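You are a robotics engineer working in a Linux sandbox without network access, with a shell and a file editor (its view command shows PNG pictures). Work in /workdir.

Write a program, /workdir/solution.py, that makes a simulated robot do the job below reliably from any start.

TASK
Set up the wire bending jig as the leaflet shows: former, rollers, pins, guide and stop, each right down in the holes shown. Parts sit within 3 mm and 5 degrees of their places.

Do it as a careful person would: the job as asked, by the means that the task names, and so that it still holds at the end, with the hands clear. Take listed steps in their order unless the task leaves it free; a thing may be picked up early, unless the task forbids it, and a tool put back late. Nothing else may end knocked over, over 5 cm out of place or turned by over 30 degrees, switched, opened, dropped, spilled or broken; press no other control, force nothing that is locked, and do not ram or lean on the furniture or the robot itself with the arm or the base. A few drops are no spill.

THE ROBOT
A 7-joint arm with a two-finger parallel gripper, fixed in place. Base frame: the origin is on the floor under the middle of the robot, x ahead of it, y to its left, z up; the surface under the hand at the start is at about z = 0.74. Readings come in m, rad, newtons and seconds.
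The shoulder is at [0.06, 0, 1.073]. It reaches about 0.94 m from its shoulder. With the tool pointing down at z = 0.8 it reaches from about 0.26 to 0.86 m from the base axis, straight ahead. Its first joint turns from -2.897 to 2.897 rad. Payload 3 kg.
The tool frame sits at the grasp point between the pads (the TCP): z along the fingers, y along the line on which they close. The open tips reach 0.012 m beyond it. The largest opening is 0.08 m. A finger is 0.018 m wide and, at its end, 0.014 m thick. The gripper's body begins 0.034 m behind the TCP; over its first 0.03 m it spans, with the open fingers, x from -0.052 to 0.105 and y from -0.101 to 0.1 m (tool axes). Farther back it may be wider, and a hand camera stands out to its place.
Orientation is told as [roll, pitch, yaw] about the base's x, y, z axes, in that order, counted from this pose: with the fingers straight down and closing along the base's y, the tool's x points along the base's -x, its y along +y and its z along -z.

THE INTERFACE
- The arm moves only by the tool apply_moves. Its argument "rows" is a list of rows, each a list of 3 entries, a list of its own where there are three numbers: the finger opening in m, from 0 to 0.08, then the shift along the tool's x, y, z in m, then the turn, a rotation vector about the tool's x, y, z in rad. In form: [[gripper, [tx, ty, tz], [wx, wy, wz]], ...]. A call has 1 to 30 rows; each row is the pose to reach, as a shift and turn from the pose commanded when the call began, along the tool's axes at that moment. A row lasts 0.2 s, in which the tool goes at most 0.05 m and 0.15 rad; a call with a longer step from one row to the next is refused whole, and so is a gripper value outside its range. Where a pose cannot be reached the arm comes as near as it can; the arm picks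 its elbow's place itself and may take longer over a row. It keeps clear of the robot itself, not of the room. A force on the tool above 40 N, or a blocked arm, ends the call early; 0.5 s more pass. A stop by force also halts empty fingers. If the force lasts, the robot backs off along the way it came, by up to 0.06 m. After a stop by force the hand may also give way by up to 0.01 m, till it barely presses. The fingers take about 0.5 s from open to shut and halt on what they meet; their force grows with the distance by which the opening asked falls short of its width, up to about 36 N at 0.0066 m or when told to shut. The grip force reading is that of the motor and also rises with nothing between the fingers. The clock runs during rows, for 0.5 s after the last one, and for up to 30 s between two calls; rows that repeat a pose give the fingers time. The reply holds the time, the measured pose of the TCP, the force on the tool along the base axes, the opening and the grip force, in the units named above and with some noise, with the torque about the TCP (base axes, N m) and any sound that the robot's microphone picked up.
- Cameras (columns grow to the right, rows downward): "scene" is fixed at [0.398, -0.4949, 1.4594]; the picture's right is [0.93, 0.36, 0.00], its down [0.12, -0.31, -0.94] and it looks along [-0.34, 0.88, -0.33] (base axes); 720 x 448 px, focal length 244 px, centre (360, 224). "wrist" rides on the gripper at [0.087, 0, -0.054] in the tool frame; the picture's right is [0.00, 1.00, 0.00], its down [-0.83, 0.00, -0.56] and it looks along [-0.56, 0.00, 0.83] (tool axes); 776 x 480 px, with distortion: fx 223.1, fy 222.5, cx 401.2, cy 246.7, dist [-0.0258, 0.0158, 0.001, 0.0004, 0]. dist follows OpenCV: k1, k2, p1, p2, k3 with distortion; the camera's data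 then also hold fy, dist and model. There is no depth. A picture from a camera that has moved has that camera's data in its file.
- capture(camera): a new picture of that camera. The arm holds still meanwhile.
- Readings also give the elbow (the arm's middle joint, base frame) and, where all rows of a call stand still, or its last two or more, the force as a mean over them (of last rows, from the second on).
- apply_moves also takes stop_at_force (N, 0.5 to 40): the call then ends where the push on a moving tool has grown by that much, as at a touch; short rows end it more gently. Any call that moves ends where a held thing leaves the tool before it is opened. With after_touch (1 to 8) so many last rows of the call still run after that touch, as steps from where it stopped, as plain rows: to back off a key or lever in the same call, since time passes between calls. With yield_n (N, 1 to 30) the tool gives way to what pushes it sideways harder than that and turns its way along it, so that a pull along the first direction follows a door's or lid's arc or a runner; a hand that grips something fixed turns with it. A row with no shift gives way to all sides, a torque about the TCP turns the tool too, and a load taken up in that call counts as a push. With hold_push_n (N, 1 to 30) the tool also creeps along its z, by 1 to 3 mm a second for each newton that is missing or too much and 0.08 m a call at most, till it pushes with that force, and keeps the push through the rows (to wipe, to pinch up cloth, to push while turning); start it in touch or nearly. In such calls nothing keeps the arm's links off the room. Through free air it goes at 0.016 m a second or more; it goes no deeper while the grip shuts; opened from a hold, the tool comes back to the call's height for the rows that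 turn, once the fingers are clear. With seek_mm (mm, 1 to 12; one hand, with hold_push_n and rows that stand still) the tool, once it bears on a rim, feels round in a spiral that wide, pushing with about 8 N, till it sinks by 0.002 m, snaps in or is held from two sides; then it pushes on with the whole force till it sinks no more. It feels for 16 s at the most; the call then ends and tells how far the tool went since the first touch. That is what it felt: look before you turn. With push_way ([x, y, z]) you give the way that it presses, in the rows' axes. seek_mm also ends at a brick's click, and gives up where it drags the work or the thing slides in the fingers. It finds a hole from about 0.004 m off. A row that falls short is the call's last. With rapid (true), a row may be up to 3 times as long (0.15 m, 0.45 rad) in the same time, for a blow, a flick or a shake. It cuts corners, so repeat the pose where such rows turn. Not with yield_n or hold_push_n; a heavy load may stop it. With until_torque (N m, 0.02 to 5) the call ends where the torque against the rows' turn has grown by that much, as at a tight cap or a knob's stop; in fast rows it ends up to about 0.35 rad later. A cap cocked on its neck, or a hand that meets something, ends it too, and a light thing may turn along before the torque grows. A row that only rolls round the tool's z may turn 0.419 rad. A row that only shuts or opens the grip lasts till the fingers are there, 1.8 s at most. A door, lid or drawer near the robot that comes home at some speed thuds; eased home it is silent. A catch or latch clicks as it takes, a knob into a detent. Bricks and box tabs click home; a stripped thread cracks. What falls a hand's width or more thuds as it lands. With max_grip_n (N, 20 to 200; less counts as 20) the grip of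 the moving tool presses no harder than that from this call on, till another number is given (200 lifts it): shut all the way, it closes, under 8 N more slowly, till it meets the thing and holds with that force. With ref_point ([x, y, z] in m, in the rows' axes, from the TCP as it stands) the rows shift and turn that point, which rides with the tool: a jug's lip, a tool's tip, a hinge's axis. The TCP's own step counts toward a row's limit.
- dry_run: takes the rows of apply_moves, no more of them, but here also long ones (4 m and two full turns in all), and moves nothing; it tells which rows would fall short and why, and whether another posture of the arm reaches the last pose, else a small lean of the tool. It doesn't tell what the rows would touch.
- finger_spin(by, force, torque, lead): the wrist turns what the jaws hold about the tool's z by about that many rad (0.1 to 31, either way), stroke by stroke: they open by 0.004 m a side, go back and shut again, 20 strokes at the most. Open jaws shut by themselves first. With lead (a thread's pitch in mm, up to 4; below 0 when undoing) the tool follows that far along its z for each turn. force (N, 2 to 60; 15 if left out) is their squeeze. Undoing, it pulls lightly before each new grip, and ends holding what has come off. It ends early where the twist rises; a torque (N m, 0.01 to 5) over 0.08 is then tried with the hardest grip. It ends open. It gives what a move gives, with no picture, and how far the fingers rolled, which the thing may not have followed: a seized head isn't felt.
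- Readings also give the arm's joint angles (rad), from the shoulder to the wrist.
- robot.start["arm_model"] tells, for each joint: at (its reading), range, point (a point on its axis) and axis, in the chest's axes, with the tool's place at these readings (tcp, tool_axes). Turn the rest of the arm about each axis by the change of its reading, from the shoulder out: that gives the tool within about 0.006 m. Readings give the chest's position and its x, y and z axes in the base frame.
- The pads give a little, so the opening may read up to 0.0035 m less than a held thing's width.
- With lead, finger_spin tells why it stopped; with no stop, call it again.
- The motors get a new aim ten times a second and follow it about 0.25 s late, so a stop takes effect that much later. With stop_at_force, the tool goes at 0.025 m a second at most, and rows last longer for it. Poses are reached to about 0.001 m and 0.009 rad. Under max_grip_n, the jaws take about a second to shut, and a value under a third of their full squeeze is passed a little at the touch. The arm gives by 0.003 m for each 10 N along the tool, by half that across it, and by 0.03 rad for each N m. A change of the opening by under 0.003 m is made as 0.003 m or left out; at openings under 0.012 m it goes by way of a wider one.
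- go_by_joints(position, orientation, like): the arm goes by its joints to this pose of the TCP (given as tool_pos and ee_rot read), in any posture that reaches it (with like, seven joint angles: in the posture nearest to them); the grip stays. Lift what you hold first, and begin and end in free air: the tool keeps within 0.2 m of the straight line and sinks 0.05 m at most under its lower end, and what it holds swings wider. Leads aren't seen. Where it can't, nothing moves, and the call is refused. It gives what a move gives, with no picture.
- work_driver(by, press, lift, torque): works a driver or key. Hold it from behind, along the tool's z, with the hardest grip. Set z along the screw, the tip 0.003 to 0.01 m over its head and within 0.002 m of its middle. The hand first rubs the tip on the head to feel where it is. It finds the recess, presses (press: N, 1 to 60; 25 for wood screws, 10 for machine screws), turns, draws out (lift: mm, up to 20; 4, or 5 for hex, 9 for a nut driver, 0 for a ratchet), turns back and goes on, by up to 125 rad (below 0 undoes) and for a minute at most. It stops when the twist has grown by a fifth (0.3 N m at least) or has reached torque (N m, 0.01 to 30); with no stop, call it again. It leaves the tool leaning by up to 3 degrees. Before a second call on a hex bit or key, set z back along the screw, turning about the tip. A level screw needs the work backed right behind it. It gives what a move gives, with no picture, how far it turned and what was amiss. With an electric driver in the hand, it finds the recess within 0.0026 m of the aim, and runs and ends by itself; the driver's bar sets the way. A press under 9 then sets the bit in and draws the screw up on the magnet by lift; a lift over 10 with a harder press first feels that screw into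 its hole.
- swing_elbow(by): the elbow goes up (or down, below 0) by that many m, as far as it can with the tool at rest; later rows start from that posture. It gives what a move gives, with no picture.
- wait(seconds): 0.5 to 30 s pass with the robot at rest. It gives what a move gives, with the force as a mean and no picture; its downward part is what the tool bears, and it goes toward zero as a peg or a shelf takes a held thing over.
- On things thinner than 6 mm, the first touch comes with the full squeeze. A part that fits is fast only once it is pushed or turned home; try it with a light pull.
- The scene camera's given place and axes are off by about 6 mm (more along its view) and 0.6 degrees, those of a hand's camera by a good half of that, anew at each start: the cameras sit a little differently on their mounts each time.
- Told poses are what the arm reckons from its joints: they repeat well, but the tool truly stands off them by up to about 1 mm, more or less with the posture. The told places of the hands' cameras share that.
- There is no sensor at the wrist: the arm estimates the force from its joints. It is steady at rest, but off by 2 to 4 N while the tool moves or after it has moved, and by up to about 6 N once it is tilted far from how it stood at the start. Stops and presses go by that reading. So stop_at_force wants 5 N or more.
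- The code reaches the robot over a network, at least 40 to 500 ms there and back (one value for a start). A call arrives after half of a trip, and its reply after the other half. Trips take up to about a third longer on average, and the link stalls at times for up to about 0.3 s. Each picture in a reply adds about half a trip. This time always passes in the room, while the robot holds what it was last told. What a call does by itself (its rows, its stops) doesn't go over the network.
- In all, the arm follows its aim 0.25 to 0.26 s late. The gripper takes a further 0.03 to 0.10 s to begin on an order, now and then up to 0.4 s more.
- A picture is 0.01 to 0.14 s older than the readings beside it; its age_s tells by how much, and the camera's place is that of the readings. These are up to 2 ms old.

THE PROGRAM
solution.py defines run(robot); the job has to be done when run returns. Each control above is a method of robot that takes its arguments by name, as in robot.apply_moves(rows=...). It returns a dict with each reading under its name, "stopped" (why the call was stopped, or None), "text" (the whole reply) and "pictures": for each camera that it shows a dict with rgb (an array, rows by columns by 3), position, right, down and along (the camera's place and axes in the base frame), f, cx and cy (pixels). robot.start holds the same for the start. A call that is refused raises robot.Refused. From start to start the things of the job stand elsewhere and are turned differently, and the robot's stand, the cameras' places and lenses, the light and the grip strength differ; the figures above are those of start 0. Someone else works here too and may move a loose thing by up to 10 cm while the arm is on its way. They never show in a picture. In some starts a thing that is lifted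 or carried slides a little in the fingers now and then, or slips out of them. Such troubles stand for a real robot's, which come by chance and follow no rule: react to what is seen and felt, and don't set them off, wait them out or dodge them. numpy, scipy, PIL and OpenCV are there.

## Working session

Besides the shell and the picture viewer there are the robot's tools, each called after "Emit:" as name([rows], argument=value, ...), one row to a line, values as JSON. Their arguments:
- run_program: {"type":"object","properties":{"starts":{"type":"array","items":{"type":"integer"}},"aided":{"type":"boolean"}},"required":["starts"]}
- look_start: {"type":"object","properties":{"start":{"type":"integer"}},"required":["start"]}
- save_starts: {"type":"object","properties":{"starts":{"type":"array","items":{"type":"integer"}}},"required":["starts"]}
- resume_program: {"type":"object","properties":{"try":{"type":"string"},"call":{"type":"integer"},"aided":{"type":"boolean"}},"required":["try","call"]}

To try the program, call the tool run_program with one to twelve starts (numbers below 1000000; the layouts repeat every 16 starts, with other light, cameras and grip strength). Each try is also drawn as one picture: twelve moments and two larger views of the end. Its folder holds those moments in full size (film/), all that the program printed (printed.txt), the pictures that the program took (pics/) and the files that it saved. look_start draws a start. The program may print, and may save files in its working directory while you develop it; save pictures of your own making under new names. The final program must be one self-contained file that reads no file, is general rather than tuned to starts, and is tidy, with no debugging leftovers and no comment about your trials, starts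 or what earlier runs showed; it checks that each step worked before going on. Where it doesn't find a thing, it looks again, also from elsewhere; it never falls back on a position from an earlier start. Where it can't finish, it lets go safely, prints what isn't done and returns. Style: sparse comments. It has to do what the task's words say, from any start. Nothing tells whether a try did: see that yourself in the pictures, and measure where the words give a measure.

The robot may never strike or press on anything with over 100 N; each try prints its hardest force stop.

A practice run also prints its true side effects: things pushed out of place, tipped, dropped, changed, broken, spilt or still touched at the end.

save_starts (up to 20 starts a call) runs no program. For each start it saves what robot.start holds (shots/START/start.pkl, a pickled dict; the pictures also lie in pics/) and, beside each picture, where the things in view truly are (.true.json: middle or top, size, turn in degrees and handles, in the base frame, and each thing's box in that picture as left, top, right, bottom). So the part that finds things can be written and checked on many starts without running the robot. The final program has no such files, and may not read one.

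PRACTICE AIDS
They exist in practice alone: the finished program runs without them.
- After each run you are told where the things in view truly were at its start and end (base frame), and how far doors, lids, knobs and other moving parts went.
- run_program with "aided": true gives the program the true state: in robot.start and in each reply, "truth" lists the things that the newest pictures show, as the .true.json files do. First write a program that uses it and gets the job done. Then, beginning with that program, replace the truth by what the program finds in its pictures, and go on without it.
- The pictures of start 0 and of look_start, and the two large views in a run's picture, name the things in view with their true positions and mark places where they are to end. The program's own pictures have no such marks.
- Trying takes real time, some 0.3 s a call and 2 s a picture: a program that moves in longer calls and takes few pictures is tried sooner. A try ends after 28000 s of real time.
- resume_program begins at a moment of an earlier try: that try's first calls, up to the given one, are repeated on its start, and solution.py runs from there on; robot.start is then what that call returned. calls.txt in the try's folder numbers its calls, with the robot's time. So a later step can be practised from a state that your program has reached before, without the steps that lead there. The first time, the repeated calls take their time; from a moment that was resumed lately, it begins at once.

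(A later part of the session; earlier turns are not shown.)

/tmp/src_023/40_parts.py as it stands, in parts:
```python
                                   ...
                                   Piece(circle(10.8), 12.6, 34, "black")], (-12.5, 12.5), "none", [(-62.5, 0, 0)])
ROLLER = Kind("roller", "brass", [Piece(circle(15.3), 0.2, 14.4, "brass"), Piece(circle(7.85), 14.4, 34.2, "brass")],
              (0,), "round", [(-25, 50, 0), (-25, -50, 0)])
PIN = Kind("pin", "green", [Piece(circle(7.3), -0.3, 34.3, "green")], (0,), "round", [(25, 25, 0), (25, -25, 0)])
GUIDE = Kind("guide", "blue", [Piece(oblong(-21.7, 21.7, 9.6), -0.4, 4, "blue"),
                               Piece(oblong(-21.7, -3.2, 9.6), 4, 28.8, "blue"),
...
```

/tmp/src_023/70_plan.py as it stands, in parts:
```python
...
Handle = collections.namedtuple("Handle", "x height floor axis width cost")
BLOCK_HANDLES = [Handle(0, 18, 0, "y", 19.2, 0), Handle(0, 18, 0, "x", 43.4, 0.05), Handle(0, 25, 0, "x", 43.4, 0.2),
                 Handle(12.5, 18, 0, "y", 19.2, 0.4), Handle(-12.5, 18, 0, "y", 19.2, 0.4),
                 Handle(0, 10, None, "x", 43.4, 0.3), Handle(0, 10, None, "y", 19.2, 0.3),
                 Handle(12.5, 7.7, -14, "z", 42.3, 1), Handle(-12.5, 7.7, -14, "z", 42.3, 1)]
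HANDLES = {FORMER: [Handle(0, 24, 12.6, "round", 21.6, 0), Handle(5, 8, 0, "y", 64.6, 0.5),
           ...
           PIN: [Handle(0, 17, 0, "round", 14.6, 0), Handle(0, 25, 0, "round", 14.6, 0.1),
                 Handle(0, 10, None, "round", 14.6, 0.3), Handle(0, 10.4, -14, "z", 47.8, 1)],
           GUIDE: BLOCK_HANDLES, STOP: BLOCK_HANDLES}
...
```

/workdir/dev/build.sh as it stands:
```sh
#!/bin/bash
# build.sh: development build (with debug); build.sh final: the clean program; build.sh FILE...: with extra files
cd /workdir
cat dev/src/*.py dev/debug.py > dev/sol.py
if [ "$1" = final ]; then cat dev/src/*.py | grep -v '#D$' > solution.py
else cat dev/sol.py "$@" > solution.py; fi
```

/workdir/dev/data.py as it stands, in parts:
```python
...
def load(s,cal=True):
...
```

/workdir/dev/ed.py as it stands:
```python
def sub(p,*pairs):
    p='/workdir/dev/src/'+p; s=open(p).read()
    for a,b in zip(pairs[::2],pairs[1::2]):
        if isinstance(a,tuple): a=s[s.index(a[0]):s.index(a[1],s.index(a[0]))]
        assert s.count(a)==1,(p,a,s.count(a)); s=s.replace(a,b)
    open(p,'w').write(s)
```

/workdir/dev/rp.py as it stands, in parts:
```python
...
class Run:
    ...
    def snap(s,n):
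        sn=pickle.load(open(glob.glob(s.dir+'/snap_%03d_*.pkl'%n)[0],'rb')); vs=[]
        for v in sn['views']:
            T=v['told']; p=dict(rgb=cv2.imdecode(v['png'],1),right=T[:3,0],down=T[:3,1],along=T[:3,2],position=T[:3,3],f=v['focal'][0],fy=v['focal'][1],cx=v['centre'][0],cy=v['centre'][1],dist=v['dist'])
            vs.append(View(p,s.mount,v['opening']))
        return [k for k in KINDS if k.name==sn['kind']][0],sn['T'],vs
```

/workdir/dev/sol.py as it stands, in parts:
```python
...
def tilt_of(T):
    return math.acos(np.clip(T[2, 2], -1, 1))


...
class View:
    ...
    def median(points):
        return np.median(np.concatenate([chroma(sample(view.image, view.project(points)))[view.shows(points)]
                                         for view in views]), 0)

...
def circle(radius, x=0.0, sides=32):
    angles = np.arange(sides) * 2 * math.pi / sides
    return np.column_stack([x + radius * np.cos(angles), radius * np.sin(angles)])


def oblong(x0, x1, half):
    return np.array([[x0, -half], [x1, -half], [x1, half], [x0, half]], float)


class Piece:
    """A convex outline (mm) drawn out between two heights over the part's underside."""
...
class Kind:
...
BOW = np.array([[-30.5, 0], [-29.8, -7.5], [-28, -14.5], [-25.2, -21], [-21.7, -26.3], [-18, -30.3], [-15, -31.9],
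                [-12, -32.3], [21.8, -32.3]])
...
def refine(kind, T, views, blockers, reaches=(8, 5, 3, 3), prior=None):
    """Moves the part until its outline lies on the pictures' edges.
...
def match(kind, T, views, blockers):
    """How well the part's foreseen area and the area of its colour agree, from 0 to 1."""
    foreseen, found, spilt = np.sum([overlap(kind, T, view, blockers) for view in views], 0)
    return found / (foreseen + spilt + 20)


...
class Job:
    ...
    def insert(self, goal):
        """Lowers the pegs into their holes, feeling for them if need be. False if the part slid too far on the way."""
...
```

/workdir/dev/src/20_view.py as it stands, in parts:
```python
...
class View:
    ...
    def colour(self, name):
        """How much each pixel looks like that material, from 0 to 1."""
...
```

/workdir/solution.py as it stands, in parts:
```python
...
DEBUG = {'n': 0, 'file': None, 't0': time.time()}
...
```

View /workdir/v/a.png

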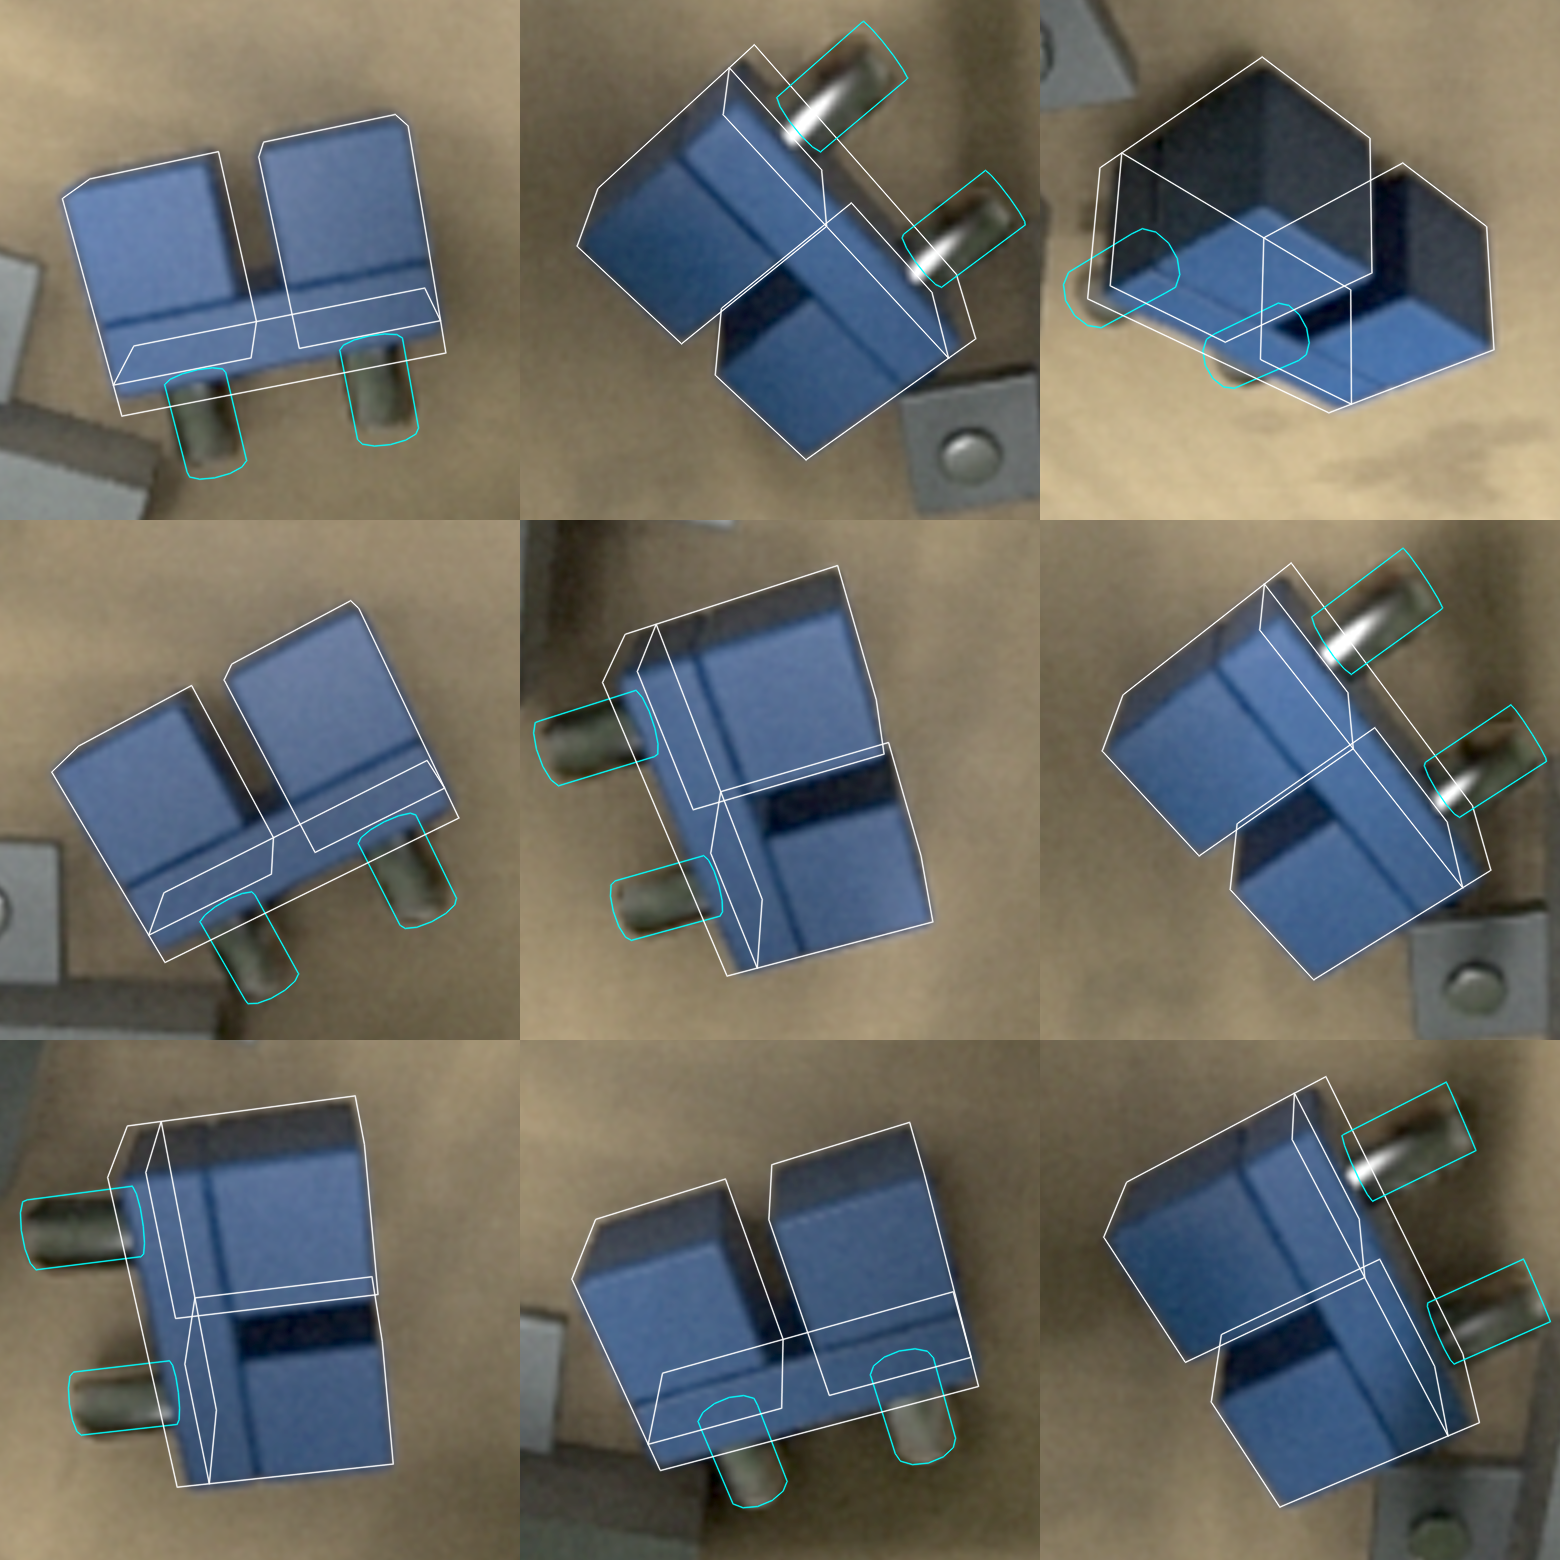

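```bash
cd /workdir && cat > dev/w24.py <<'E'
from rp import *
def make(b,base,top,slot,L=21.7,W=9.6):
    return Kind("guide","blue",[Piece(oblong(-L,L,W),b,base,"blue"),Piece(oblong(-L,-slot,W),base,top,"blue"),Piece(oblong(slot,L,W),base,top,"blue")],(-12.5,12.5),"twofold",[(75,37.5,90)])
sets={'lying':[],'stand':[],'sits':[]}
for d in sorted(glob.glob('runs/02[23]_start*'))+sorted(glob.glob('runs/019_start*')):
    R=Run(d[5:]); c=collections.Counter()
    for f in sorted(glob.glob(d+'/snap_*_examine.pkl')+glob.glob(d+'/snap_*_sits.pkl')):
        sn=pickle.load(open(f,'rb'))
        if sn['kind']!='guide' or len(sn['views'])<3: continue
        key='sits' if 'sits' in f else 'lying' if tilt_of(sn['T'])>1.2 else 'stand'
        c[key]+=1
        if c[key]>(3 if key=='lying' else 1) or len(sets[key])>=12: continue
        _,T,vs=R.snap(int(f.split('snap_')[1][:3])); vs=vs[:4]
        for v in vs: v.colour('blue'); v.image=v.image.astype(np.float32)
        sets[key].append((T,vs))
print({k:len(v) for k,v in sets.items()})
for p in [(-0.4,4,28.8,3.2),(-0.4,8,28.8,3.2),(0.2,8,28.8,3.2),(0.6,8,28.8,3.2),(1,8,28.8,3.2),(0.6,8,28.8,2.7),(0.6,8,28.8,3.7),(0.6,9,28.8,3.2),(0.6,7,28.8,3.2),(0.6,8,28.8,3.2,22,9.6),(0.6,8,28.8,3.2,21.7,10),(0.6,8,28.8,3.2,21.7,9.2)]:
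    k=make(*p); out=[]
    for key,S in sets.items():
        r=[]
        for T,vs in S:
            T2,ag=refine(k,T,vs,[],(4,3,3,3)); r.append((ag,match(k,T2,vs,[]),np.degrees(abs(tilt_of(T2)-np.round(tilt_of(T2)/(np.pi/2))*np.pi/2)),(T2[2,3]-T[2,3])*1e3))
        r=np.array(r); out.append('%s ag %.2f fit %.2f tilt %.1f dz %.2f'%(key,r[:,0].mean(),r[:,1].mean(),np.median(r[:,2]),np.median(r[:,3])))
    print(p,' | '.join(out),flush=True)
E
python dev/w24.py
```

```text
{'lying': 7, 'stand': 12, 'sits': 12}
(-0.4, 4, 28.8, 3.2) lying ag 0.57 fit 0.04 tilt 6.8 dz 0.50 | stand ag 0.85 fit 0.00 tilt 1.5 dz -0.03 | sits ag 0.78 fit 0.01 tilt 0.6 dz -0.09
(-0.4, 8, 28.8, 3.2) lying ag 0.59 fit 0.04 tilt 7.0 dz 0.21 | stand ag 0.85 fit 0.00 tilt 1.2 dz -0.01 | sits ag 0.79 fit 0.01 tilt 0.6 dz -0.09
(0.2, 8, 28.8, 3.2) lying ag 0.64 fit 0.05 tilt 4.2 dz 1.05 | stand ag 0.88 fit 0.00 tilt 0.7 dz -0.05 | sits ag 0.91 fit 0.02 tilt 0.7 dz -0.09
(0.6, 8, 28.8, 3.2) lying ag 0.70 fit 0.05 tilt 2.2 dz 1.61 | stand ag 0.89 fit 0.00 tilt 0.7 dz -0.14 | sits ag 0.94 fit 0.02 tilt 0.8 dz -0.15
(1, 8, 28.8, 3.2) lying ag 0.74 fit 0.05 tilt 1.5 dz 2.15 | stand ag 0.91 fit 0.00 tilt 0.9 dz -0.18 | sits ag 0.94 fit 0.02 tilt 0.8 dz -0.25
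(0.6, 8, 28.8, 2.7) lying ag 0.67 fit 0.05 tilt 2.6 dz 1.61 | stand ag 0.87 fit 0.00 tilt 0.9 dz -0.12 | sits ag 0.91 fit 0.02 tilt 0.8 dz -0.16
(0.6, 8, 28.8, 3.7) lying ag 0.70 fit 0.05 tilt 2.0 dz 1.58 | stand ag 0.88 fit 0.00 tilt 0.7 dz -0.10 | sits ag 0.93 fit 0.02 tilt 0.8 dz -0.09
(0.6, 9, 28.8, 3.2) lying ag 0.70 fit 0.05 tilt 2.3 dz 1.67 | stand ag 0.90 fit 0.00 tilt 0.7 dz -0.14 | sits ag 0.94 fit 0.02 tilt 0.8 dz -0.14
(0.6, 7, 28.8, 3.2) lying ag 0.69 fit 0.05 tilt 3.2 dz 1.65 | stand ag 0.89 fit 0.00 tilt 0.8 dz -0.15 | sits ag 0.94 fit 0.02 tilt 0.8 dz -0.14
(0.6, 8, 28.8, 3.2, 22, 9.6) lying ag 0.69 fit 0.04 tilt 3.1 dz 1.51 | stand ag 0.86 fit 0.00 tilt 0.8 dz -0.23 | sits ag 0.90 fit 0.02 tilt 0.8 dz -0.24
(0.6, 8, 28.8, 3.2, 21.7, 10) lying ag 0.68 fit 0.04 tilt 2.9 dz 1.08 | stand ag 0.83 fit 0.00 tilt 1.5 dz -0.52 | sits ag 0.79 fit 0.01 tilt 1.1 dz -0.47
(0.6, 8, 28.8, 3.2, 21.7, 9.2) lying ag 0.70 fit 0.05 tilt 2.8 dz 2.15 | stand ag 0.86 fit 0.01 tilt 1.8 dz 0.22 | sits ag 0.94 fit 0.02 tilt 1.8 dz -0.04
```

```bash
cd /workdir && cat > dev/w25.py <<'E'
from rp import *
name=sys.argv[1]
def make(b,top=28.8,base=9,slot=3.4,L=21.7,W=9.6):
    if name=='stop': return Kind("stop","red",[Piece(oblong(-L,L,W),b,top,"red")],(-12.5,12.5),"twofold",[(75,37.5,90)])
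    return Kind("guide","blue",[Piece(oblong(-L,L,W),b,base,"blue"),Piece(oblong(-L,-slot,W),base,top,"blue"),Piece(oblong(slot,L,W),base,top,"blue")],(-12.5,12.5),"twofold",[(75,37.5,90)])
sets={'lying':[],'stand':[],'sits':[]}
for d in sorted(glob.glob('runs/02[23]_start*'))+sorted(glob.glob('runs/01[789]_start*')):
    if not glob.glob(d+'/snap_*.pkl') or not glob.glob(d+'/pics'): continue
    R=Run(d[5:]); c=collections.Counter()
    for f in sorted(glob.glob(d+'/snap_*_examine.pkl')+glob.glob(d+'/snap_*_sits.pkl')):
        sn=pickle.load(open(f,'rb'))
        if sn['kind']!=name or len(sn['views'])<3: continue
        key='sits' if 'sits' in f else 'lying' if tilt_of(sn['T'])>1.2 else 'stand' if tilt_of(sn['T'])<0.1 else None
        c[key]+=1
        if key is None or c[key]>(3 if key=='lying' else 1) or len(sets[key])>=12: continue
        _,T,vs=R.snap(int(f.split('snap_')[1][:3])); vs=vs[:4]
        sets[key].append((T,vs,R.plate))
print({k:len(v) for k,v in sets.items()})
for p in [(-0.4,),(0,),(0.5,),(1,),(1.4,),(1.8,),(1,28.4),(1,29.2)]:
    k=make(*p); out=[]
    for key,S in sets.items():
        r=[]
        for T,vs,P in S:
            T2,ag=refine(k,T,vs,[],(4,3,3,3)); r.append((ag,np.degrees(abs(tilt_of(T2)-np.round(tilt_of(T2)/(np.pi/2))*np.pi/2)),(T2[2,3]-P[2,3])*1e3))
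        r=np.array(r); out.append('%s ag %.2f tilt %.1f z %.2f'%(key,r[:,0].mean(),np.median(r[:,1]),np.median(r[:,2])))
    print(p,' | '.join(out),flush=True)
E
python dev/w25.py guide; python dev/w25.py stop
```

```text
{'lying': 7, 'stand': 12, 'sits': 12}
(-0.4,) lying ag 0.58 tilt 6.9 z -11.85 | stand ag 0.90 tilt 1.1 z -2.58 | sits ag 0.80 tilt 0.6 z -0.67
(0,) lying ag 0.62 tilt 5.2 z -10.83 | stand ag 0.91 tilt 0.8 z -2.56 | sits ag 0.88 tilt 0.8 z -0.66
(0.5,) lying ag 0.69 tilt 2.7 z -10.44 | stand ag 0.91 tilt 0.5 z -2.53 | sits ag 0.94 tilt 0.8 z -0.73
(1,) lying ag 0.75 tilt 1.4 z -10.26 | stand ag 0.92 tilt 0.4 z -2.57 | sits ag 0.95 tilt 0.8 z -0.84
(1.4,) lying ag 0.75 tilt 0.9 z -10.09 | stand ag 0.92 tilt 0.6 z -2.64 | sits ag 0.95 tilt 0.8 z -0.96
(1.8,) lying ag 0.76 tilt 1.0 z -9.70 | stand ag 0.92 tilt 0.7 z -2.72 | sits ag 0.95 tilt 0.8 z -1.06
(1, 28.4) lying ag 0.76 tilt 1.0 z -10.18 | stand ag 0.93 tilt 0.5 z -2.24 | sits ag 0.95 tilt 0.8 z -0.56
(1, 29.2) lying ag 0.70 tilt 2.2 z -10.28 | stand ag 0.91 tilt 0.5 z -2.94 | sits ag 0.94 tilt 0.9 z -1.15
{'lying': 12, 'stand': 12, 'sits': 12}
(-0.4,) lying ag 0.75 tilt 2.8 z -9.62 | stand ag 0.88 tilt 0.7 z -6.46 | sits ag 0.79 tilt 1.0 z -0.87
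(0,) lying ag 0.82 tilt 2.7 z -9.65 | stand ag 0.90 tilt 0.5 z -6.51 | sits ag 0.81 tilt 1.1 z -0.86
(0.5,) lying ag 0.90 tilt 1.3 z -9.80 | stand ag 0.92 tilt 0.5 z -6.60 | sits ag 0.86 tilt 1.2 z -0.86
(1,) lying ag 0.94 tilt 0.7 z -9.85 | stand ag 0.94 tilt 0.6 z -6.70 | sits ag 0.93 tilt 1.2 z -0.87
(1.4,) lying ag 0.94 tilt 0.4 z -9.73 | stand ag 0.94 tilt 0.6 z -6.76 | sits ag 0.94 tilt 1.1 z -0.92
(1.8,) lying ag 0.94 tilt 0.8 z -9.72 | stand ag 0.94 tilt 0.5 z -6.86 | sits ag 0.93 tilt 1.0 z -0.95
(1, 28.4) lying ag 0.94 tilt 0.4 z -9.73 | stand ag 0.94 tilt 0.6 z -6.36 | sits ag 0.94 tilt 1.1 z -0.52
(1, 29.2) lying ag 0.91 tilt 1.1 z -9.82 | stand ag 0.93 tilt 0.5 z -7.02 | sits ag 0.88 tilt 1.2 z -1.26
```

```bash
cd /workdir && cat > dev/w26.py <<'E'
from rp import *
name=sys.argv[1]
def make(db=0,dt=0,dr=0):
    if name=='pin': return Kind("pin","green",[Piece(circle(7.3+dr),-0.3+db,34.3+dt,"green")],(0,),"round",[])
    if name=='roller': return Kind("roller","brass",[Piece(circle(15.3+dr),0.2+db,14.4+dt,"brass"),Piece(circle(7.85+dr),14.4+dt,34.2+dt,"brass")],(0,),"round",[])
    return Kind("former","orange",[Piece(np.vstack([BOW,BOW[:0:-1]*[1,-1]])*(1+dr/32),0.4+db,12.6+dt,"orange"),Piece(circle(10.8),12.6+dt,34,"black")],(-12.5,12.5),"none",[])
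sets={'lying':[],'stand':[],'sits':[]}
for d in sorted(glob.glob('runs/02[23]_start*'))+sorted(glob.glob('runs/01[789]_start*')):
    if not glob.glob(d+'/snap_*.pkl') or not glob.glob(d+'/pics'): continue
    R=Run(d[5:]); c=collections.Counter()
    for f in sorted(glob.glob(d+'/snap_*_examine.pkl')+glob.glob(d+'/snap_*_sits.pkl')):
        sn=pickle.load(open(f,'rb'))
        if sn['kind']!=name or len(sn['views'])<3: continue
        key='sits' if 'sits' in f else 'lying' if tilt_of(sn['T'])>(0.4 if name=='former' else 1.2) else 'stand' if tilt_of(sn['T'])<0.1 else None
        c[key]+=1
        if key is None or c[key]>(2 if key=='lying' else 1) or len(sets[key])>=10: continue
        _,T,vs=R.snap(int(f.split('snap_')[1][:3])); vs=vs[:4]
        sets[key].append((T,vs,R.plate))
print(name,{k:len(v) for k,v in sets.items()})
for p in [(0,0,0),(0.5,0,0),(1,0,0),(-0.5,0,0),(0,-0.5,0),(0.5,-0.5,0),(0,0,-0.3),(0,0,0.3)]:
    k=make(*p); out=[]
    for key,S in sets.items():
        r=[]
        for T,vs,P in S:
            T2,ag=refine(k,T,vs,[],(4,3,3,3)); r.append((ag,np.degrees(abs(tilt_of(T2)-np.round(tilt_of(T2)/(np.pi/2))*np.pi/2)),(T2[2,3]-P[2,3])*1e3))
        r=np.array(r); out.append('%s ag %.2f tilt %.1f z %.2f'%(key,r[:,0].mean(),np.median(r[:,1]),np.median(r[:,2])))
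    print(p,' | '.join(out),flush=True)
E
for k in pin roller former; do python dev/w26.py $k; done; grep -h closed runs/02*/debug.txt | grep -oE "width [0-9.]+/[0-9.]+" | awk -F'[ /]' '{s[$3]=s[$3]" "$2} END{for(k in s) print k": "substr(s[k],1,90)}' | sort -n
```

```text
pin {'lying': 10, 'stand': 10, 'sits': 10}
(0, 0, 0) lying ag 0.82 tilt 0.3 z -12.17 | stand ag 0.96 tilt 0.3 z -6.75 | sits ag 0.87 tilt 0.8 z -0.42
(0.5, 0, 0) lying ag 0.87 tilt 0.4 z -12.23 | stand ag 0.97 tilt 0.3 z -6.79 | sits ag 0.88 tilt 0.6 z -0.59
(1, 0, 0) lying ag 0.89 tilt 0.4 z -12.23 | stand ag 0.98 tilt 0.2 z -6.84 | sits ag 0.89 tilt 0.5 z -0.72
(-0.5, 0, 0) lying ag 0.79 tilt 0.2 z -12.22 | stand ag 0.94 tilt 0.3 z -6.70 | sits ag 0.85 tilt 0.9 z -0.34
(0, -0.5, 0) lying ag 0.86 tilt 0.4 z -12.27 | stand ag 0.97 tilt 0.2 z -6.29 | sits ag 0.88 tilt 0.6 z -0.10
(0.5, -0.5, 0) lying ag 0.89 tilt 0.4 z -12.24 | stand ag 0.98 tilt 0.2 z -6.35 | sits ag 0.88 tilt 0.5 z -0.23
(0, 0, -0.3) lying ag 0.83 tilt 0.7 z -11.86 | stand ag 0.96 tilt 0.3 z -6.34 | sits ag 0.79 tilt 0.8 z -0.22
(0, 0, 0.3) lying ag 0.76 tilt 0.5 z -12.64 | stand ag 0.83 tilt 0.8 z -7.33 | sits ag 0.80 tilt 1.5 z -0.84
roller {'lying': 10, 'stand': 10, 'sits': 10}
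(0, 0, 0) lying ag 0.82 tilt 3.7 z -3.39 | stand ag 0.75 tilt 0.3 z -6.60 | sits ag 0.68 tilt 0.4 z -1.05
(0.5, 0, 0) lying ag 0.85 tilt 2.6 z -3.53 | stand ag 0.75 tilt 0.4 z -6.68 | sits ag 0.67 tilt 0.4 z -1.16
(1, 0, 0) lying ag 0.84 tilt 1.9 z -3.81 | stand ag 0.75 tilt 0.3 z -6.78 | sits ag 0.67 tilt 0.6 z -1.27
(-0.5, 0, 0) lying ag 0.77 tilt 4.8 z -3.26 | stand ag 0.75 tilt 0.4 z -6.50 | sits ag 0.68 tilt 0.4 z -1.00
(0, -0.5, 0) lying ag 0.84 tilt 2.5 z -3.61 | stand ag 0.75 tilt 0.3 z -6.17 | sits ag 0.67 tilt 0.4 z -0.65
(0.5, -0.5, 0) lying ag 0.83 tilt 1.8 z -3.79 | stand ag 0.75 tilt 0.3 z -6.26 | sits ag 0.67 tilt 0.6 z -0.75
(0, 0, -0.3) lying ag 0.82 tilt 3.3 z -3.51 | stand ag 0.75 tilt 0.4 z -6.19 | sits ag 0.67 tilt 0.7 z -0.66
(0, 0, 0.3) lying ag 0.75 tilt 4.2 z -3.27 | stand ag 0.68 tilt 0.7 z -7.08 | sits ag 0.61 tilt 0.5 z -1.52
former {'lying': 10, 'stand': 10, 'sits': 10}
(0, 0, 0) lying ag 0.64 tilt 27.2 z -5.54 | stand ag 0.74 tilt 0.5 z -1.73 | sits ag 0.57 tilt 1.0 z -0.31
(0.5, 0, 0) lying ag 0.66 tilt 26.6 z -5.68 | stand ag 0.76 tilt 0.6 z -1.87 | sits ag 0.57 tilt 1.0 z -0.39
(1, 0, 0) lying ag 0.64 tilt 26.1 z -5.87 | stand ag 0.77 tilt 0.9 z -2.05 | sits ag 0.57 tilt 1.1 z -0.53
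(-0.5, 0, 0) lying ag 0.60 tilt 27.3 z -5.42 | stand ag 0.69 tilt 0.9 z -1.59 | sits ag 0.57 tilt 0.9 z -0.22
(0, -0.5, 0) lying ag 0.66 tilt 26.6 z -5.23 | stand ag 0.76 tilt 0.6 z -1.38 | sits ag 0.56 tilt 1.1 z 0.06
(0.5, -0.5, 0) lying ag 0.65 tilt 26.0 z -5.43 | stand ag 0.77 tilt 0.9 z -1.56 | sits ag 0.56 tilt 1.2 z -0.05
(0, 0, -0.3) lying ag 0.62 tilt 26.9 z -5.32 | stand ag 0.74 tilt 0.4 z -1.66 | sits ag 0.54 tilt 1.0 z 0.08
(0, 0, 0.3) lying ag 0.61 tilt 27.4 z -5.73 | stand ag 0.69 tilt 0.7 z -1.81 | sits ag 0.56 tilt 1.1 z -0.61
14.0:  13.8 14.3 14.4 14.4 14.2 14.4 14.6 14.3 14.3 14.4 14.4
14.6:  14.3 14.0 14.0 14.3 14.3 14.3 14.0 14.0 13.9 13.9 13.7 13.5 14.1 14.4 14.1 13.9 13.9 13.9
15.7:  15.5 15.5 15.4 15.4 15.2 15.2 15.3 15.1 15.1 15.4 15.5 15.5 15.4 15.4 15.4 15.3 15.3 15.5
16.0:  15.0
19.2:  19.8 19.8 20.0 19.8 19.8 19.9 19.9 19.9 19.9 19.9
20.0:  19.9
21.6:  21.0 21.3 21.3 21.1 21.1 21.4 21.3 21.3 21.3 21.0 21.3 21.1 21.1 21.3 21.4 21.3 21.3 21.3
22.0:  21.0 21.1 20.8 21.1 21.0
30.0:  29.6 29.8 29.4 29.7 29.7
30.6:  29.7 29.6 29.9 30.1 29.9 29.6 29.7 29.7 29.4 29.4 29.9 29.8 30.0 29.8 29.8 29.8 30.0 30.0
32.0:  29.7
40.0:  38.9 38.4
42.0:  39.4
42.3:  41.7 41.8
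43.4:  44.0 44.0 44.0 44.0 44.0 43.7 44.1 44.1 43.9 43.9 43.7 44.0 44.0 44.0 44.0 44.0 43.8 44.0
44.0:  44.0 43.7 43.9 44.0 44.3 44.1 44.4 44.1 43.8
46.0:  45.5
47.7:  47.8 47.5
47.8:  47.5
48.0:  47.5 47.5
50.0:  47.4
52.0:  52.8
64.6:  65.0
```

```bash
cd /workdir && grep -h " insert " runs/01[789]*/debug.txt runs/02*/debug.txt | python -c "
import sys,re,collections,numpy as np
D=collections.defaultdict(list)
for l in sys.stdin:
    m=re.search(r'insert (\w+) .*?\[([^\]]*)\]',l); D[m[1]].append([float(x) for x in m[2].split()])
for k,v in D.items():
    v=np.array(v); print(k,len(v),np.percentile(v[:,2],[2,10,50,90,95,98]).round(1),(v[:,2]>2).sum())
"; grep -h " sits " runs/01[789]*/debug.txt runs/02*/debug.txt | python -c "
import sys,re,collections,numpy as np
D=collections.defaultdict(list)
for l in sys.stdin:
    m=re.search(r'sits (\w+) agree (\S+) fit (\S+) \[([^\]]*)\]',l); D[m[1]].append([float(x) for x in m[4].split()]+[float(m[2]),float(m[3])])
for k,v in D.items():
    v=np.array(v); print(k,len(v),np.percentile(v[:,2],[0,2,10,50,90,98,100]).round(1),np.percentile(v[:,3],[0,2,50]),np.percentile(v[:,4],[0,2,50]))
"
```

```text
former 60 [-1.2 -0.7 -0.   6.3 12.3 12.7] 7
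roller 109 [-5.6 -2.6 -0.8  0.1 12.6 13.2] 8
pin 117 [-1.9 -1.1 -0.7 -0.4  3.  12.8] 6
guide 59 [-1.8 -1.   0.6 11.9 12.5 13.8] 9
stop 59 [-1.4 -0.2  0.4 11.5 13.4 13.7] 8
former 125 [-1.9 -1.1 -0.7 -0.1  0.4  0.7  1.4] [0.23   0.3296 0.61  ] [0.39   0.4048 0.85  ]
roller 230 [-6.5 -2.8 -1.2 -0.6  0.5  1.9  3.2] [0.3  0.38 0.67] [0.57   0.7816 0.92  ]
pin 224 [-1.6 -1.4 -1.  -0.4  0.2  0.8  1.7] [0.58 0.67 0.85] [0.72   0.8446 0.96  ]
guide 108 [-1.6 -1.5 -1.3 -0.8 -0.3 -0.1  0.2] [0.66   0.6914 0.8   ] [0.92 0.93 0.96]
stop 105 [-1.6 -1.5 -1.  -0.7 -0.3 -0.1  0.3] [0.44 0.64 0.74] [0.9    0.9016 0.95  ]
```

```bash
cd /workdir && python - <<'E'
import sys; sys.path.insert(0,'dev')
from ed import sub
sub('40_parts.py','Piece(circle(15.3), 0.2, 14.4, "brass")','Piece(circle(15.3), 0.7, 14.4, "brass")',
'Piece(circle(7.3), -0.3, 34.3, "green")','Piece(circle(7.3), 0.3, 33.8, "green")',
('GUIDE = Kind','KINDS ='),'''GUIDE = Kind("guide", "blue", [Piece(oblong(-21.7, 21.7, 9.6), 0.5, 8.4, "blue"),
                               Piece(oblong(-21.7, -3.4, 9.6), 8.4, 27.9, "blue"),
                               Piece(oblong(3.4, 21.7, 9.6), 8.4, 27.9, "blue")],
             (-12.5, 12.5), "twofold", [(75, 37.5, 90)])
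STOP = Kind("stop", "red", [Piece(oblong(-21.7, 21.7, 9.6), 0.5, 27.9, "red")],
            (-12.5, 12.5), "twofold", [(100, -37.5, 90)])
''')
sub('70_plan.py','Handle(12.5, 7.7, -14, "z", 42.3, 1), Handle(-12.5, 7.7, -14, "z", 42.3, 1)','Handle(12.5, 7, -14, "z", 42.3, 1), Handle(-12.5, 7, -14, "z", 42.3, 1)',
'Handle(0, 25, 0, "x", 43.4, 0.2)','Handle(0, 24, 0, "x", 43.4, 0.2)',
'Handle(0, 10.4, -14, "z", 47.8, 1)','Handle(0, 10, -14, "z", 47.8, 1)')
E
bash dev/build.sh; cat dev/t16.py; cat dev/w6.py | head -50
```

```text
from data import *
poses=pickle.load(open('dev/poses.pkl','rb'))
np.set_printoptions(precision=2)
def lean(T): return '%2.0f(%+.0f,cam%+.1f)'%(np.degrees(math.acos(-T[2,2].clip(-1,1))),np.degrees(math.atan2(-T[1,2],-T[0,2])),T[2,0])
def chain_plan(D,pl,kind,T,seat,n=5,seed=0):
    o=[]; chance=np.random.default_rng(seed)
    for k in range(n):
        t0=time.time(); tag=''
        w=pl.transfer(kind,pl.picks(kind,T),seat,REGRIP_COST*(1+k))
        if not w: w=pl.transfer(kind,pl.askew_picks(kind,T),seat,REGRIP_COST*(1+k)); tag='ASKEW '
        if not w: o.append('NONE t%.0f %.0fs'%(np.degrees(tilt_of(T)),time.time()-t0)); return o,False
        direct=np.linalg.norm(w.goal[:3,3]-seat[:3,3])<1e-4
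        G=w.goal@inverse(w.pick.hold)
        o.append(tag+'t%.0f c%.2f w%.0f+%.0f %s r%.1f ask%.0f -> %s %s %.1fs'%(np.degrees(tilt_of(T)),w.cost,w.pick.handle.width,w.pick.opening*1000-w.pick.handle.width,lean(w.pick.tool),1000*slack(w.pick.tool,hand_boxes(w.pick.opening),pl.obstacles)[0],np.degrees(apart(kind.nearest_alike(T,w.pick.tool@w.pick.hold),w.pick.tool@w.pick.hold)[1]),'seat' if direct else ('hole%s'%np.round(moved(inverse(D['plate']),w.goal[:3,3])[:2]*1000) if w.seats else 'bench%s t%.0f'%(np.round(w.goal[:2,3],2),np.degrees(tilt_of(w.goal)))),lean(G),time.time()-t0))
        T=w.goal
        if direct: return o,True
    return o,False
if __name__=='__main__':
  for s in map(int,sys.argv[1:]):
    D=load(s); vs=D['views']['survey']+D['views']['cal']; sc=Scene(D['plate'],vs); ch=Chain(D['start'])
    parts=[Part(KN[t['name']],poses[s,k]) for k,t in enumerate(D['parts'])]
    if s==31: parts[0].T=pose(None,np.array(D['parts'][0]['centre'])-[0,0,0.0085])
    sc.find_things(parts); done=[]; print('==',s)
    for kind in KINDS:
        for place in kind.places:
            p=[p for p in parts if p.kind is kind and p not in done][0]; seat=D['plate']@place
            F=levelled(kind,p.T); p.T=p.T if F is None else F
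            pl=Planner(ch,sc,[q for q in parts if q is not p],np.random.default_rng(0))
            o,ok=chain_plan(D,pl,kind,p.T,seat); p.T=seat
            done.append(p)
            if len(o)>1 or not ok or 'ASKEW' in o[0]: print('  ',kind.name,' | '.join(o),flush=True)
# random resting poses anywhere in the job area: can the planner bring them home?
from t16 import *
from scipy.spatial import ConvexHull
def rests(kind):
    H=ConvexHull(kind.corners); out=[]
    com=kind.middle if kind is not FORMER else np.array([-0.002,0,0.009])
    for eq,simplex in zip(H.equations,H.simplices):
        n=eq[:3]; foot=com-n*(n@com+eq[3])
        if (H.equations[:,:3]@foot+H.equations[:,3]).max()<1e-6 and all(n@m<0.999 for m in out): out.append(n)
    return out
seed=int(sys.argv[1]); rng=np.random.default_rng(seed); fails=0; FAILS=[]; n=0
for s in map(int,sys.argv[2:]):
    D=load(s); vs=D['views']['survey']+D['views']['cal']; sc=Scene(D['plate'],vs); ch=Chain(D['start'])
    base=[Part(KN[t['name']],poses[s,k]) for k,t in enumerate(D['parts'])]; sc.find_things(base)
    for trial in range(14):
        slot=rng.integers(7); kind=SLOTS[slot][0]
        others=[Part(k,D['plate']@pl) for k,pl in SLOTS[:slot]]+[p for p in base if KINDS.index(p.kind)>KINDS.index(kind)]
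        pl=Planner(ch,sc,others,rng); R=rests(kind)
        tilts={}
        for nrm in R: tilts.setdefault(round(nrm[2],1),[]).append(nrm)
        while True:
            grp=list(tilts.values())[rng.integers(len(tilts))]; nrm=grp[rng.integers(len(grp))]
            Rm=rot_z(rng.uniform(0,6.3))@turn_onto(nrm,-UP)
            xy=D['plate'][:3,3]+[rng.normal(0,0.1),rng.uniform(-0.2,0.4),0]
            T=pose(Rm,xy-Rm@kind.middle); pts=moved(T,kind.skin); T[2,3]+=sc.floor(xy[None])[0]-pts[:,2].min()
            if slack(shifted(T,MM*UP),kind.boxes,pl.obstacles[1:])[0]>-2.2*MM: break
        t0=time.time(); tools=pl.viewpoints(xy*[1,1,0]+moved(T,kind.middle)*UP,D['mount'].told,np.array([0,0.5,0,1.8,0,0.85,0]))
        o,ok=chain_plan(D,pl,kind,T,D['plate']@SLOTS[slot][1]); n+=1; fails+=not ok
        if not ok: FAILS.append((s,slot,T)); pickle.dump(FAILS,open(f'/tmp/fails_{seed}.pkl','wb'))
        if not ok: print(s,'OK ' if ok else 'FAIL',kind.name,'views',len(tools),'rel',(xy-D['plate'][:3,3])[:2],'abs',xy[:2],'z %.3f'%sc.floor(xy[None])[0],' | '.join(x[:14]+x[x.find('->'):][:9] for x in o),'%.0fs'%(time.time()-t0),flush=True)
print('fails',fails,'of',n)
```

```bash
cd /workdir && (timeout 550 python dev/t16.py 16 17 18 19 20 21 22 23 > /tmp/a.txt 2>&1 & timeout 550 python dev/t16.py 24 25 26 27 28 29 30 31 > /tmp/b.txt 2>&1; wait); cat /tmp/a.txt /tmp/b.txt | cut -c1-260
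```

```text
== 16
   former ASKEW t0 c1.65 w22+30 38(-171,cam+0.6) r2.6 ask2 -> seat 38(+9,cam+0.6) 4.9s
   roller t90 c4.81 w31+12  0(-180,cam+0.0) r4.3 ask0 -> bench[ 0.42 -0.02] t90  0(-180,cam+0.0) 1.9s | t90 c1.24 w16+12 50(-0,cam+0.8) r6.3 ask0 -> seat 40(-30,cam-0.6) 1.1s
== 17
   roller t70 c4.85 w31+12 10(+178,cam-0.2) r6.8 ask0 -> bench[ 0.47 -0.25] t90 10(-30,cam+0.2) 2.4s | t90 c1.60 w16+12 20(-30,cam-0.3) r2.3 ask0 -> seat 70(-150,cam+0.9) 1.1s
   stop t0 c1.97 w19+12 15(+177,cam-0.3) r12.0 ask0 -> hole[ 50. -38.] 15(+180,cam-0.3) 2.3s | t0 c0.37 w43+12  5(+90,cam-0.1) r4.9 ask0 -> seat  5(+90,cam-0.1) 0.3s
== 18
   roller t110 c5.14 w31+12 20(-91,cam+0.3) r0.6 ask0 -> bench[ 0.41 -0.26] t90  0(-180,cam+0.0) 2.3s | t90 c2.20 w16+12 40(-30,cam+0.6) r1.1 ask0 -> seat 50(+60,cam-0.8) 1.0s
== 19
   roller t90 c4.79 w31+12  0(-180,cam+0.0) r4.6 ask0 -> bench[0.4  0.24] t90  0(-180,cam+0.0) 1.8s | t90 c1.22 w16+12 50(+30,cam+0.8) r6.3 ask0 -> seat 40(-30,cam-0.6) 1.0s
   stop ASKEW t0 c3.80 w19+17 42(+170,cam+0.7) r12.0 ask15 -> hole[-88.  50.] 41(+90,cam+0.7) 7.1s | t0 c0.42 w43+12  0(-180,cam+0.0) r2.3 ask0 -> seat  0(-180,cam+0.0) 0.3s
== 20
== 21
   roller t111 c5.26 w31+12  1(-91,cam-0.0) r8.6 ask0 -> bench[0.47 0.26] t90 20(+30,cam+0.3) 3.3s | t90 c3.91 w16+12 20(-150,cam-0.3) r2.3 ask0 -> hole[  0. -50.] 70(-150,cam+0.9) 4.0s | t0 c0.11 w16+12  0(-0,cam+0.0) r12.0 ask0 -> seat  0(-180,cam+0.0) 1.5s
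== 22
== 23
== 24
   stop ASKEW t0 c4.39 w43+15 48(+136,cam+0.7) r0.8 ask12 -> bench[ 0.45 -0.01] t0 47(-0,cam+0.7) 5.6s | t0 c0.19 w43+12  0(-180,cam+0.0) r12.0 ask0 -> seat  0(-180,cam+0.0) 0.5s
== 25
   stop t90 c3.75 w43+12 30(+157,cam-0.5) r0.9 ask0 -> bench[0.46 0.3 ] t0 60(+30,cam+0.9) 1.5s | t0 c0.18 w43+12  0(-180,cam+0.0) r12.0 ask0 -> seat  0(-180,cam+0.0) 0.4s
== 26
   roller t110 c5.09 w31+12 20(-91,cam+0.3) r2.3 ask0 -> bench[ 0.47 -0.02] t90  0(-180,cam+0.0) 3.4s | t90 c1.40 w16+12 50(-0,cam+0.8) r1.1 ask0 -> seat 40(-45,cam-0.6) 1.2s
== 27
   stop t90 c4.16 w43+12 20(+179,cam-0.3) r0.9 ask0 -> bench[0.41 0.26] t0 70(+120,cam+0.9) 1.2s | t0 c0.26 w43+12  0(-180,cam+0.0) r12.0 ask0 -> seat  0(-180,cam+0.0) 0.4s
== 28
== 29
== 30
   roller t90 c3.59 w31+12 25(-96,cam-0.4) r1.4 ask0 -> hole[-25. -50.] 65(-135,cam+0.9) 3.1s | t0 c0.12 w16+12  0(-180,cam+0.0) r11.1 ask0 -> seat  0(-180,cam+0.0) 1.5s
== 31
```

```bash
cd /workdir && bash dev/build.sh final && python - <<'E'
import ast,collections,re
src=open('solution.py').read(); tree=ast.parse(src)
names=collections.Counter()
for n in ast.walk(tree):
    if isinstance(n,ast.Name) and isinstance(n.ctx,ast.Load): names[n.id]+=1
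    if isinstance(n,ast.Attribute) and isinstance(n.ctx,ast.Load): names[n.attr]+=1
for n in ast.walk(tree):
    if isinstance(n,(ast.FunctionDef,ast.ClassDef)) and not names[n.name] and not n.name.startswith('__'): print('unused def',n.name)
    if isinstance(n,ast.Attribute) and isinstance(n.ctx,ast.Store) and not names[n.attr]: print('unused attr',n.attr)
    if isinstance(n,ast.FunctionDef):
        loads={m.id for m in ast.walk(n) if isinstance(m,ast.Name) and isinstance(m.ctx,ast.Load)}
        for m in ast.walk(n):
            if isinstance(m,ast.Name) and isinstance(m.ctx,ast.Store) and m.id not in loads and m.id!='_': print('unused local',n.name,m.id)
        for a in n.args.args:
            if a.arg not in loads and a.arg!='self': print('unused arg',n.name,a.arg)
for n in tree.body:
    if isinstance(n,ast.Assign):
        for t in n.targets:
            if isinstance(t,ast.Name) and not names[t.id]: print('unused const',t.id)
    if isinstance(n,(ast.Import,ast.ImportFrom)):
        for a in n.names:
            if not names[a.asname or a.name]: print('unused import',a.name)
for k,l in enumerate(src.split('\n'),1):
    if len(l)>120: print(k,len(l),l.strip()[:100])
print(len(src.split('\n')), re.findall('dbg|DEBUG|snap',src))
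E
```

```text
unused def run
unused def onto_level
unused local take agree
unused local insert reason
389 122 best, most = pose(rot_z(math.atan2(way[1], way[0])), places.reshape(-1, 3)[counts.argmax()]), counts
429 121 out = [[(values[2] - height) / height_doubt], values[4:7] / (4 * MM), values[7:10] / 0.008, values[1
462 126 return np.concatenate([(view.project(holes, frame) - uv).ravel() / 0.25, values[:3] / (0.5 * MM), va
761 121 [rot_z(math.radians(a)) @ rot_x(b * math.pi / 2) for a in range(0, 360, 10) for b in (0, 1)]])
812 121 """A prior for refine: the part is at T, give or take shifts along the axes (mm), turns about the pi
1130 121 joints = joints + (pull @ np.linalg.solve(pull.transpose(0, 2, 1) @ pull + damping, miss[..., None])
1381 121 frames, costs = np.array([inverse(pick.hold) for pick in picks]), np.array([pick.cost + extra for pi
1524 121 tools = np.array([viewpoint(camera, point, distance, radial + yaw, pitch, 0.15) for distance in (0.1
1562 121 vias = [np.array([*(end[:2] - unit(end[:2]) * min(retreat, max(np.linalg.norm(end[:2]) - 0.45, 0))),
1599 121 [(0.55, -0.3), (0.36, -0.3), (0.46, 0.05), (0.4, 0.32), (0.34, 0.58), (0.55, 0.6), (0.55, 0.3), (0.5
1617 129 prior = trust(kind, T, T[:3, :3], pads, (0.1, 0.1, 0.1), (0.002, 0.002, 0.02 if kind is FORMER else 
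1732 122 return self.lacks(found.kind) and all(np.linalg.norm(part.centre - found.centre) > 12 * MM for part 
1809 123 views = [view for along in (-50, 60) for view in self.look_round(moved(self.plate, np.array([along, 
1979 []
```

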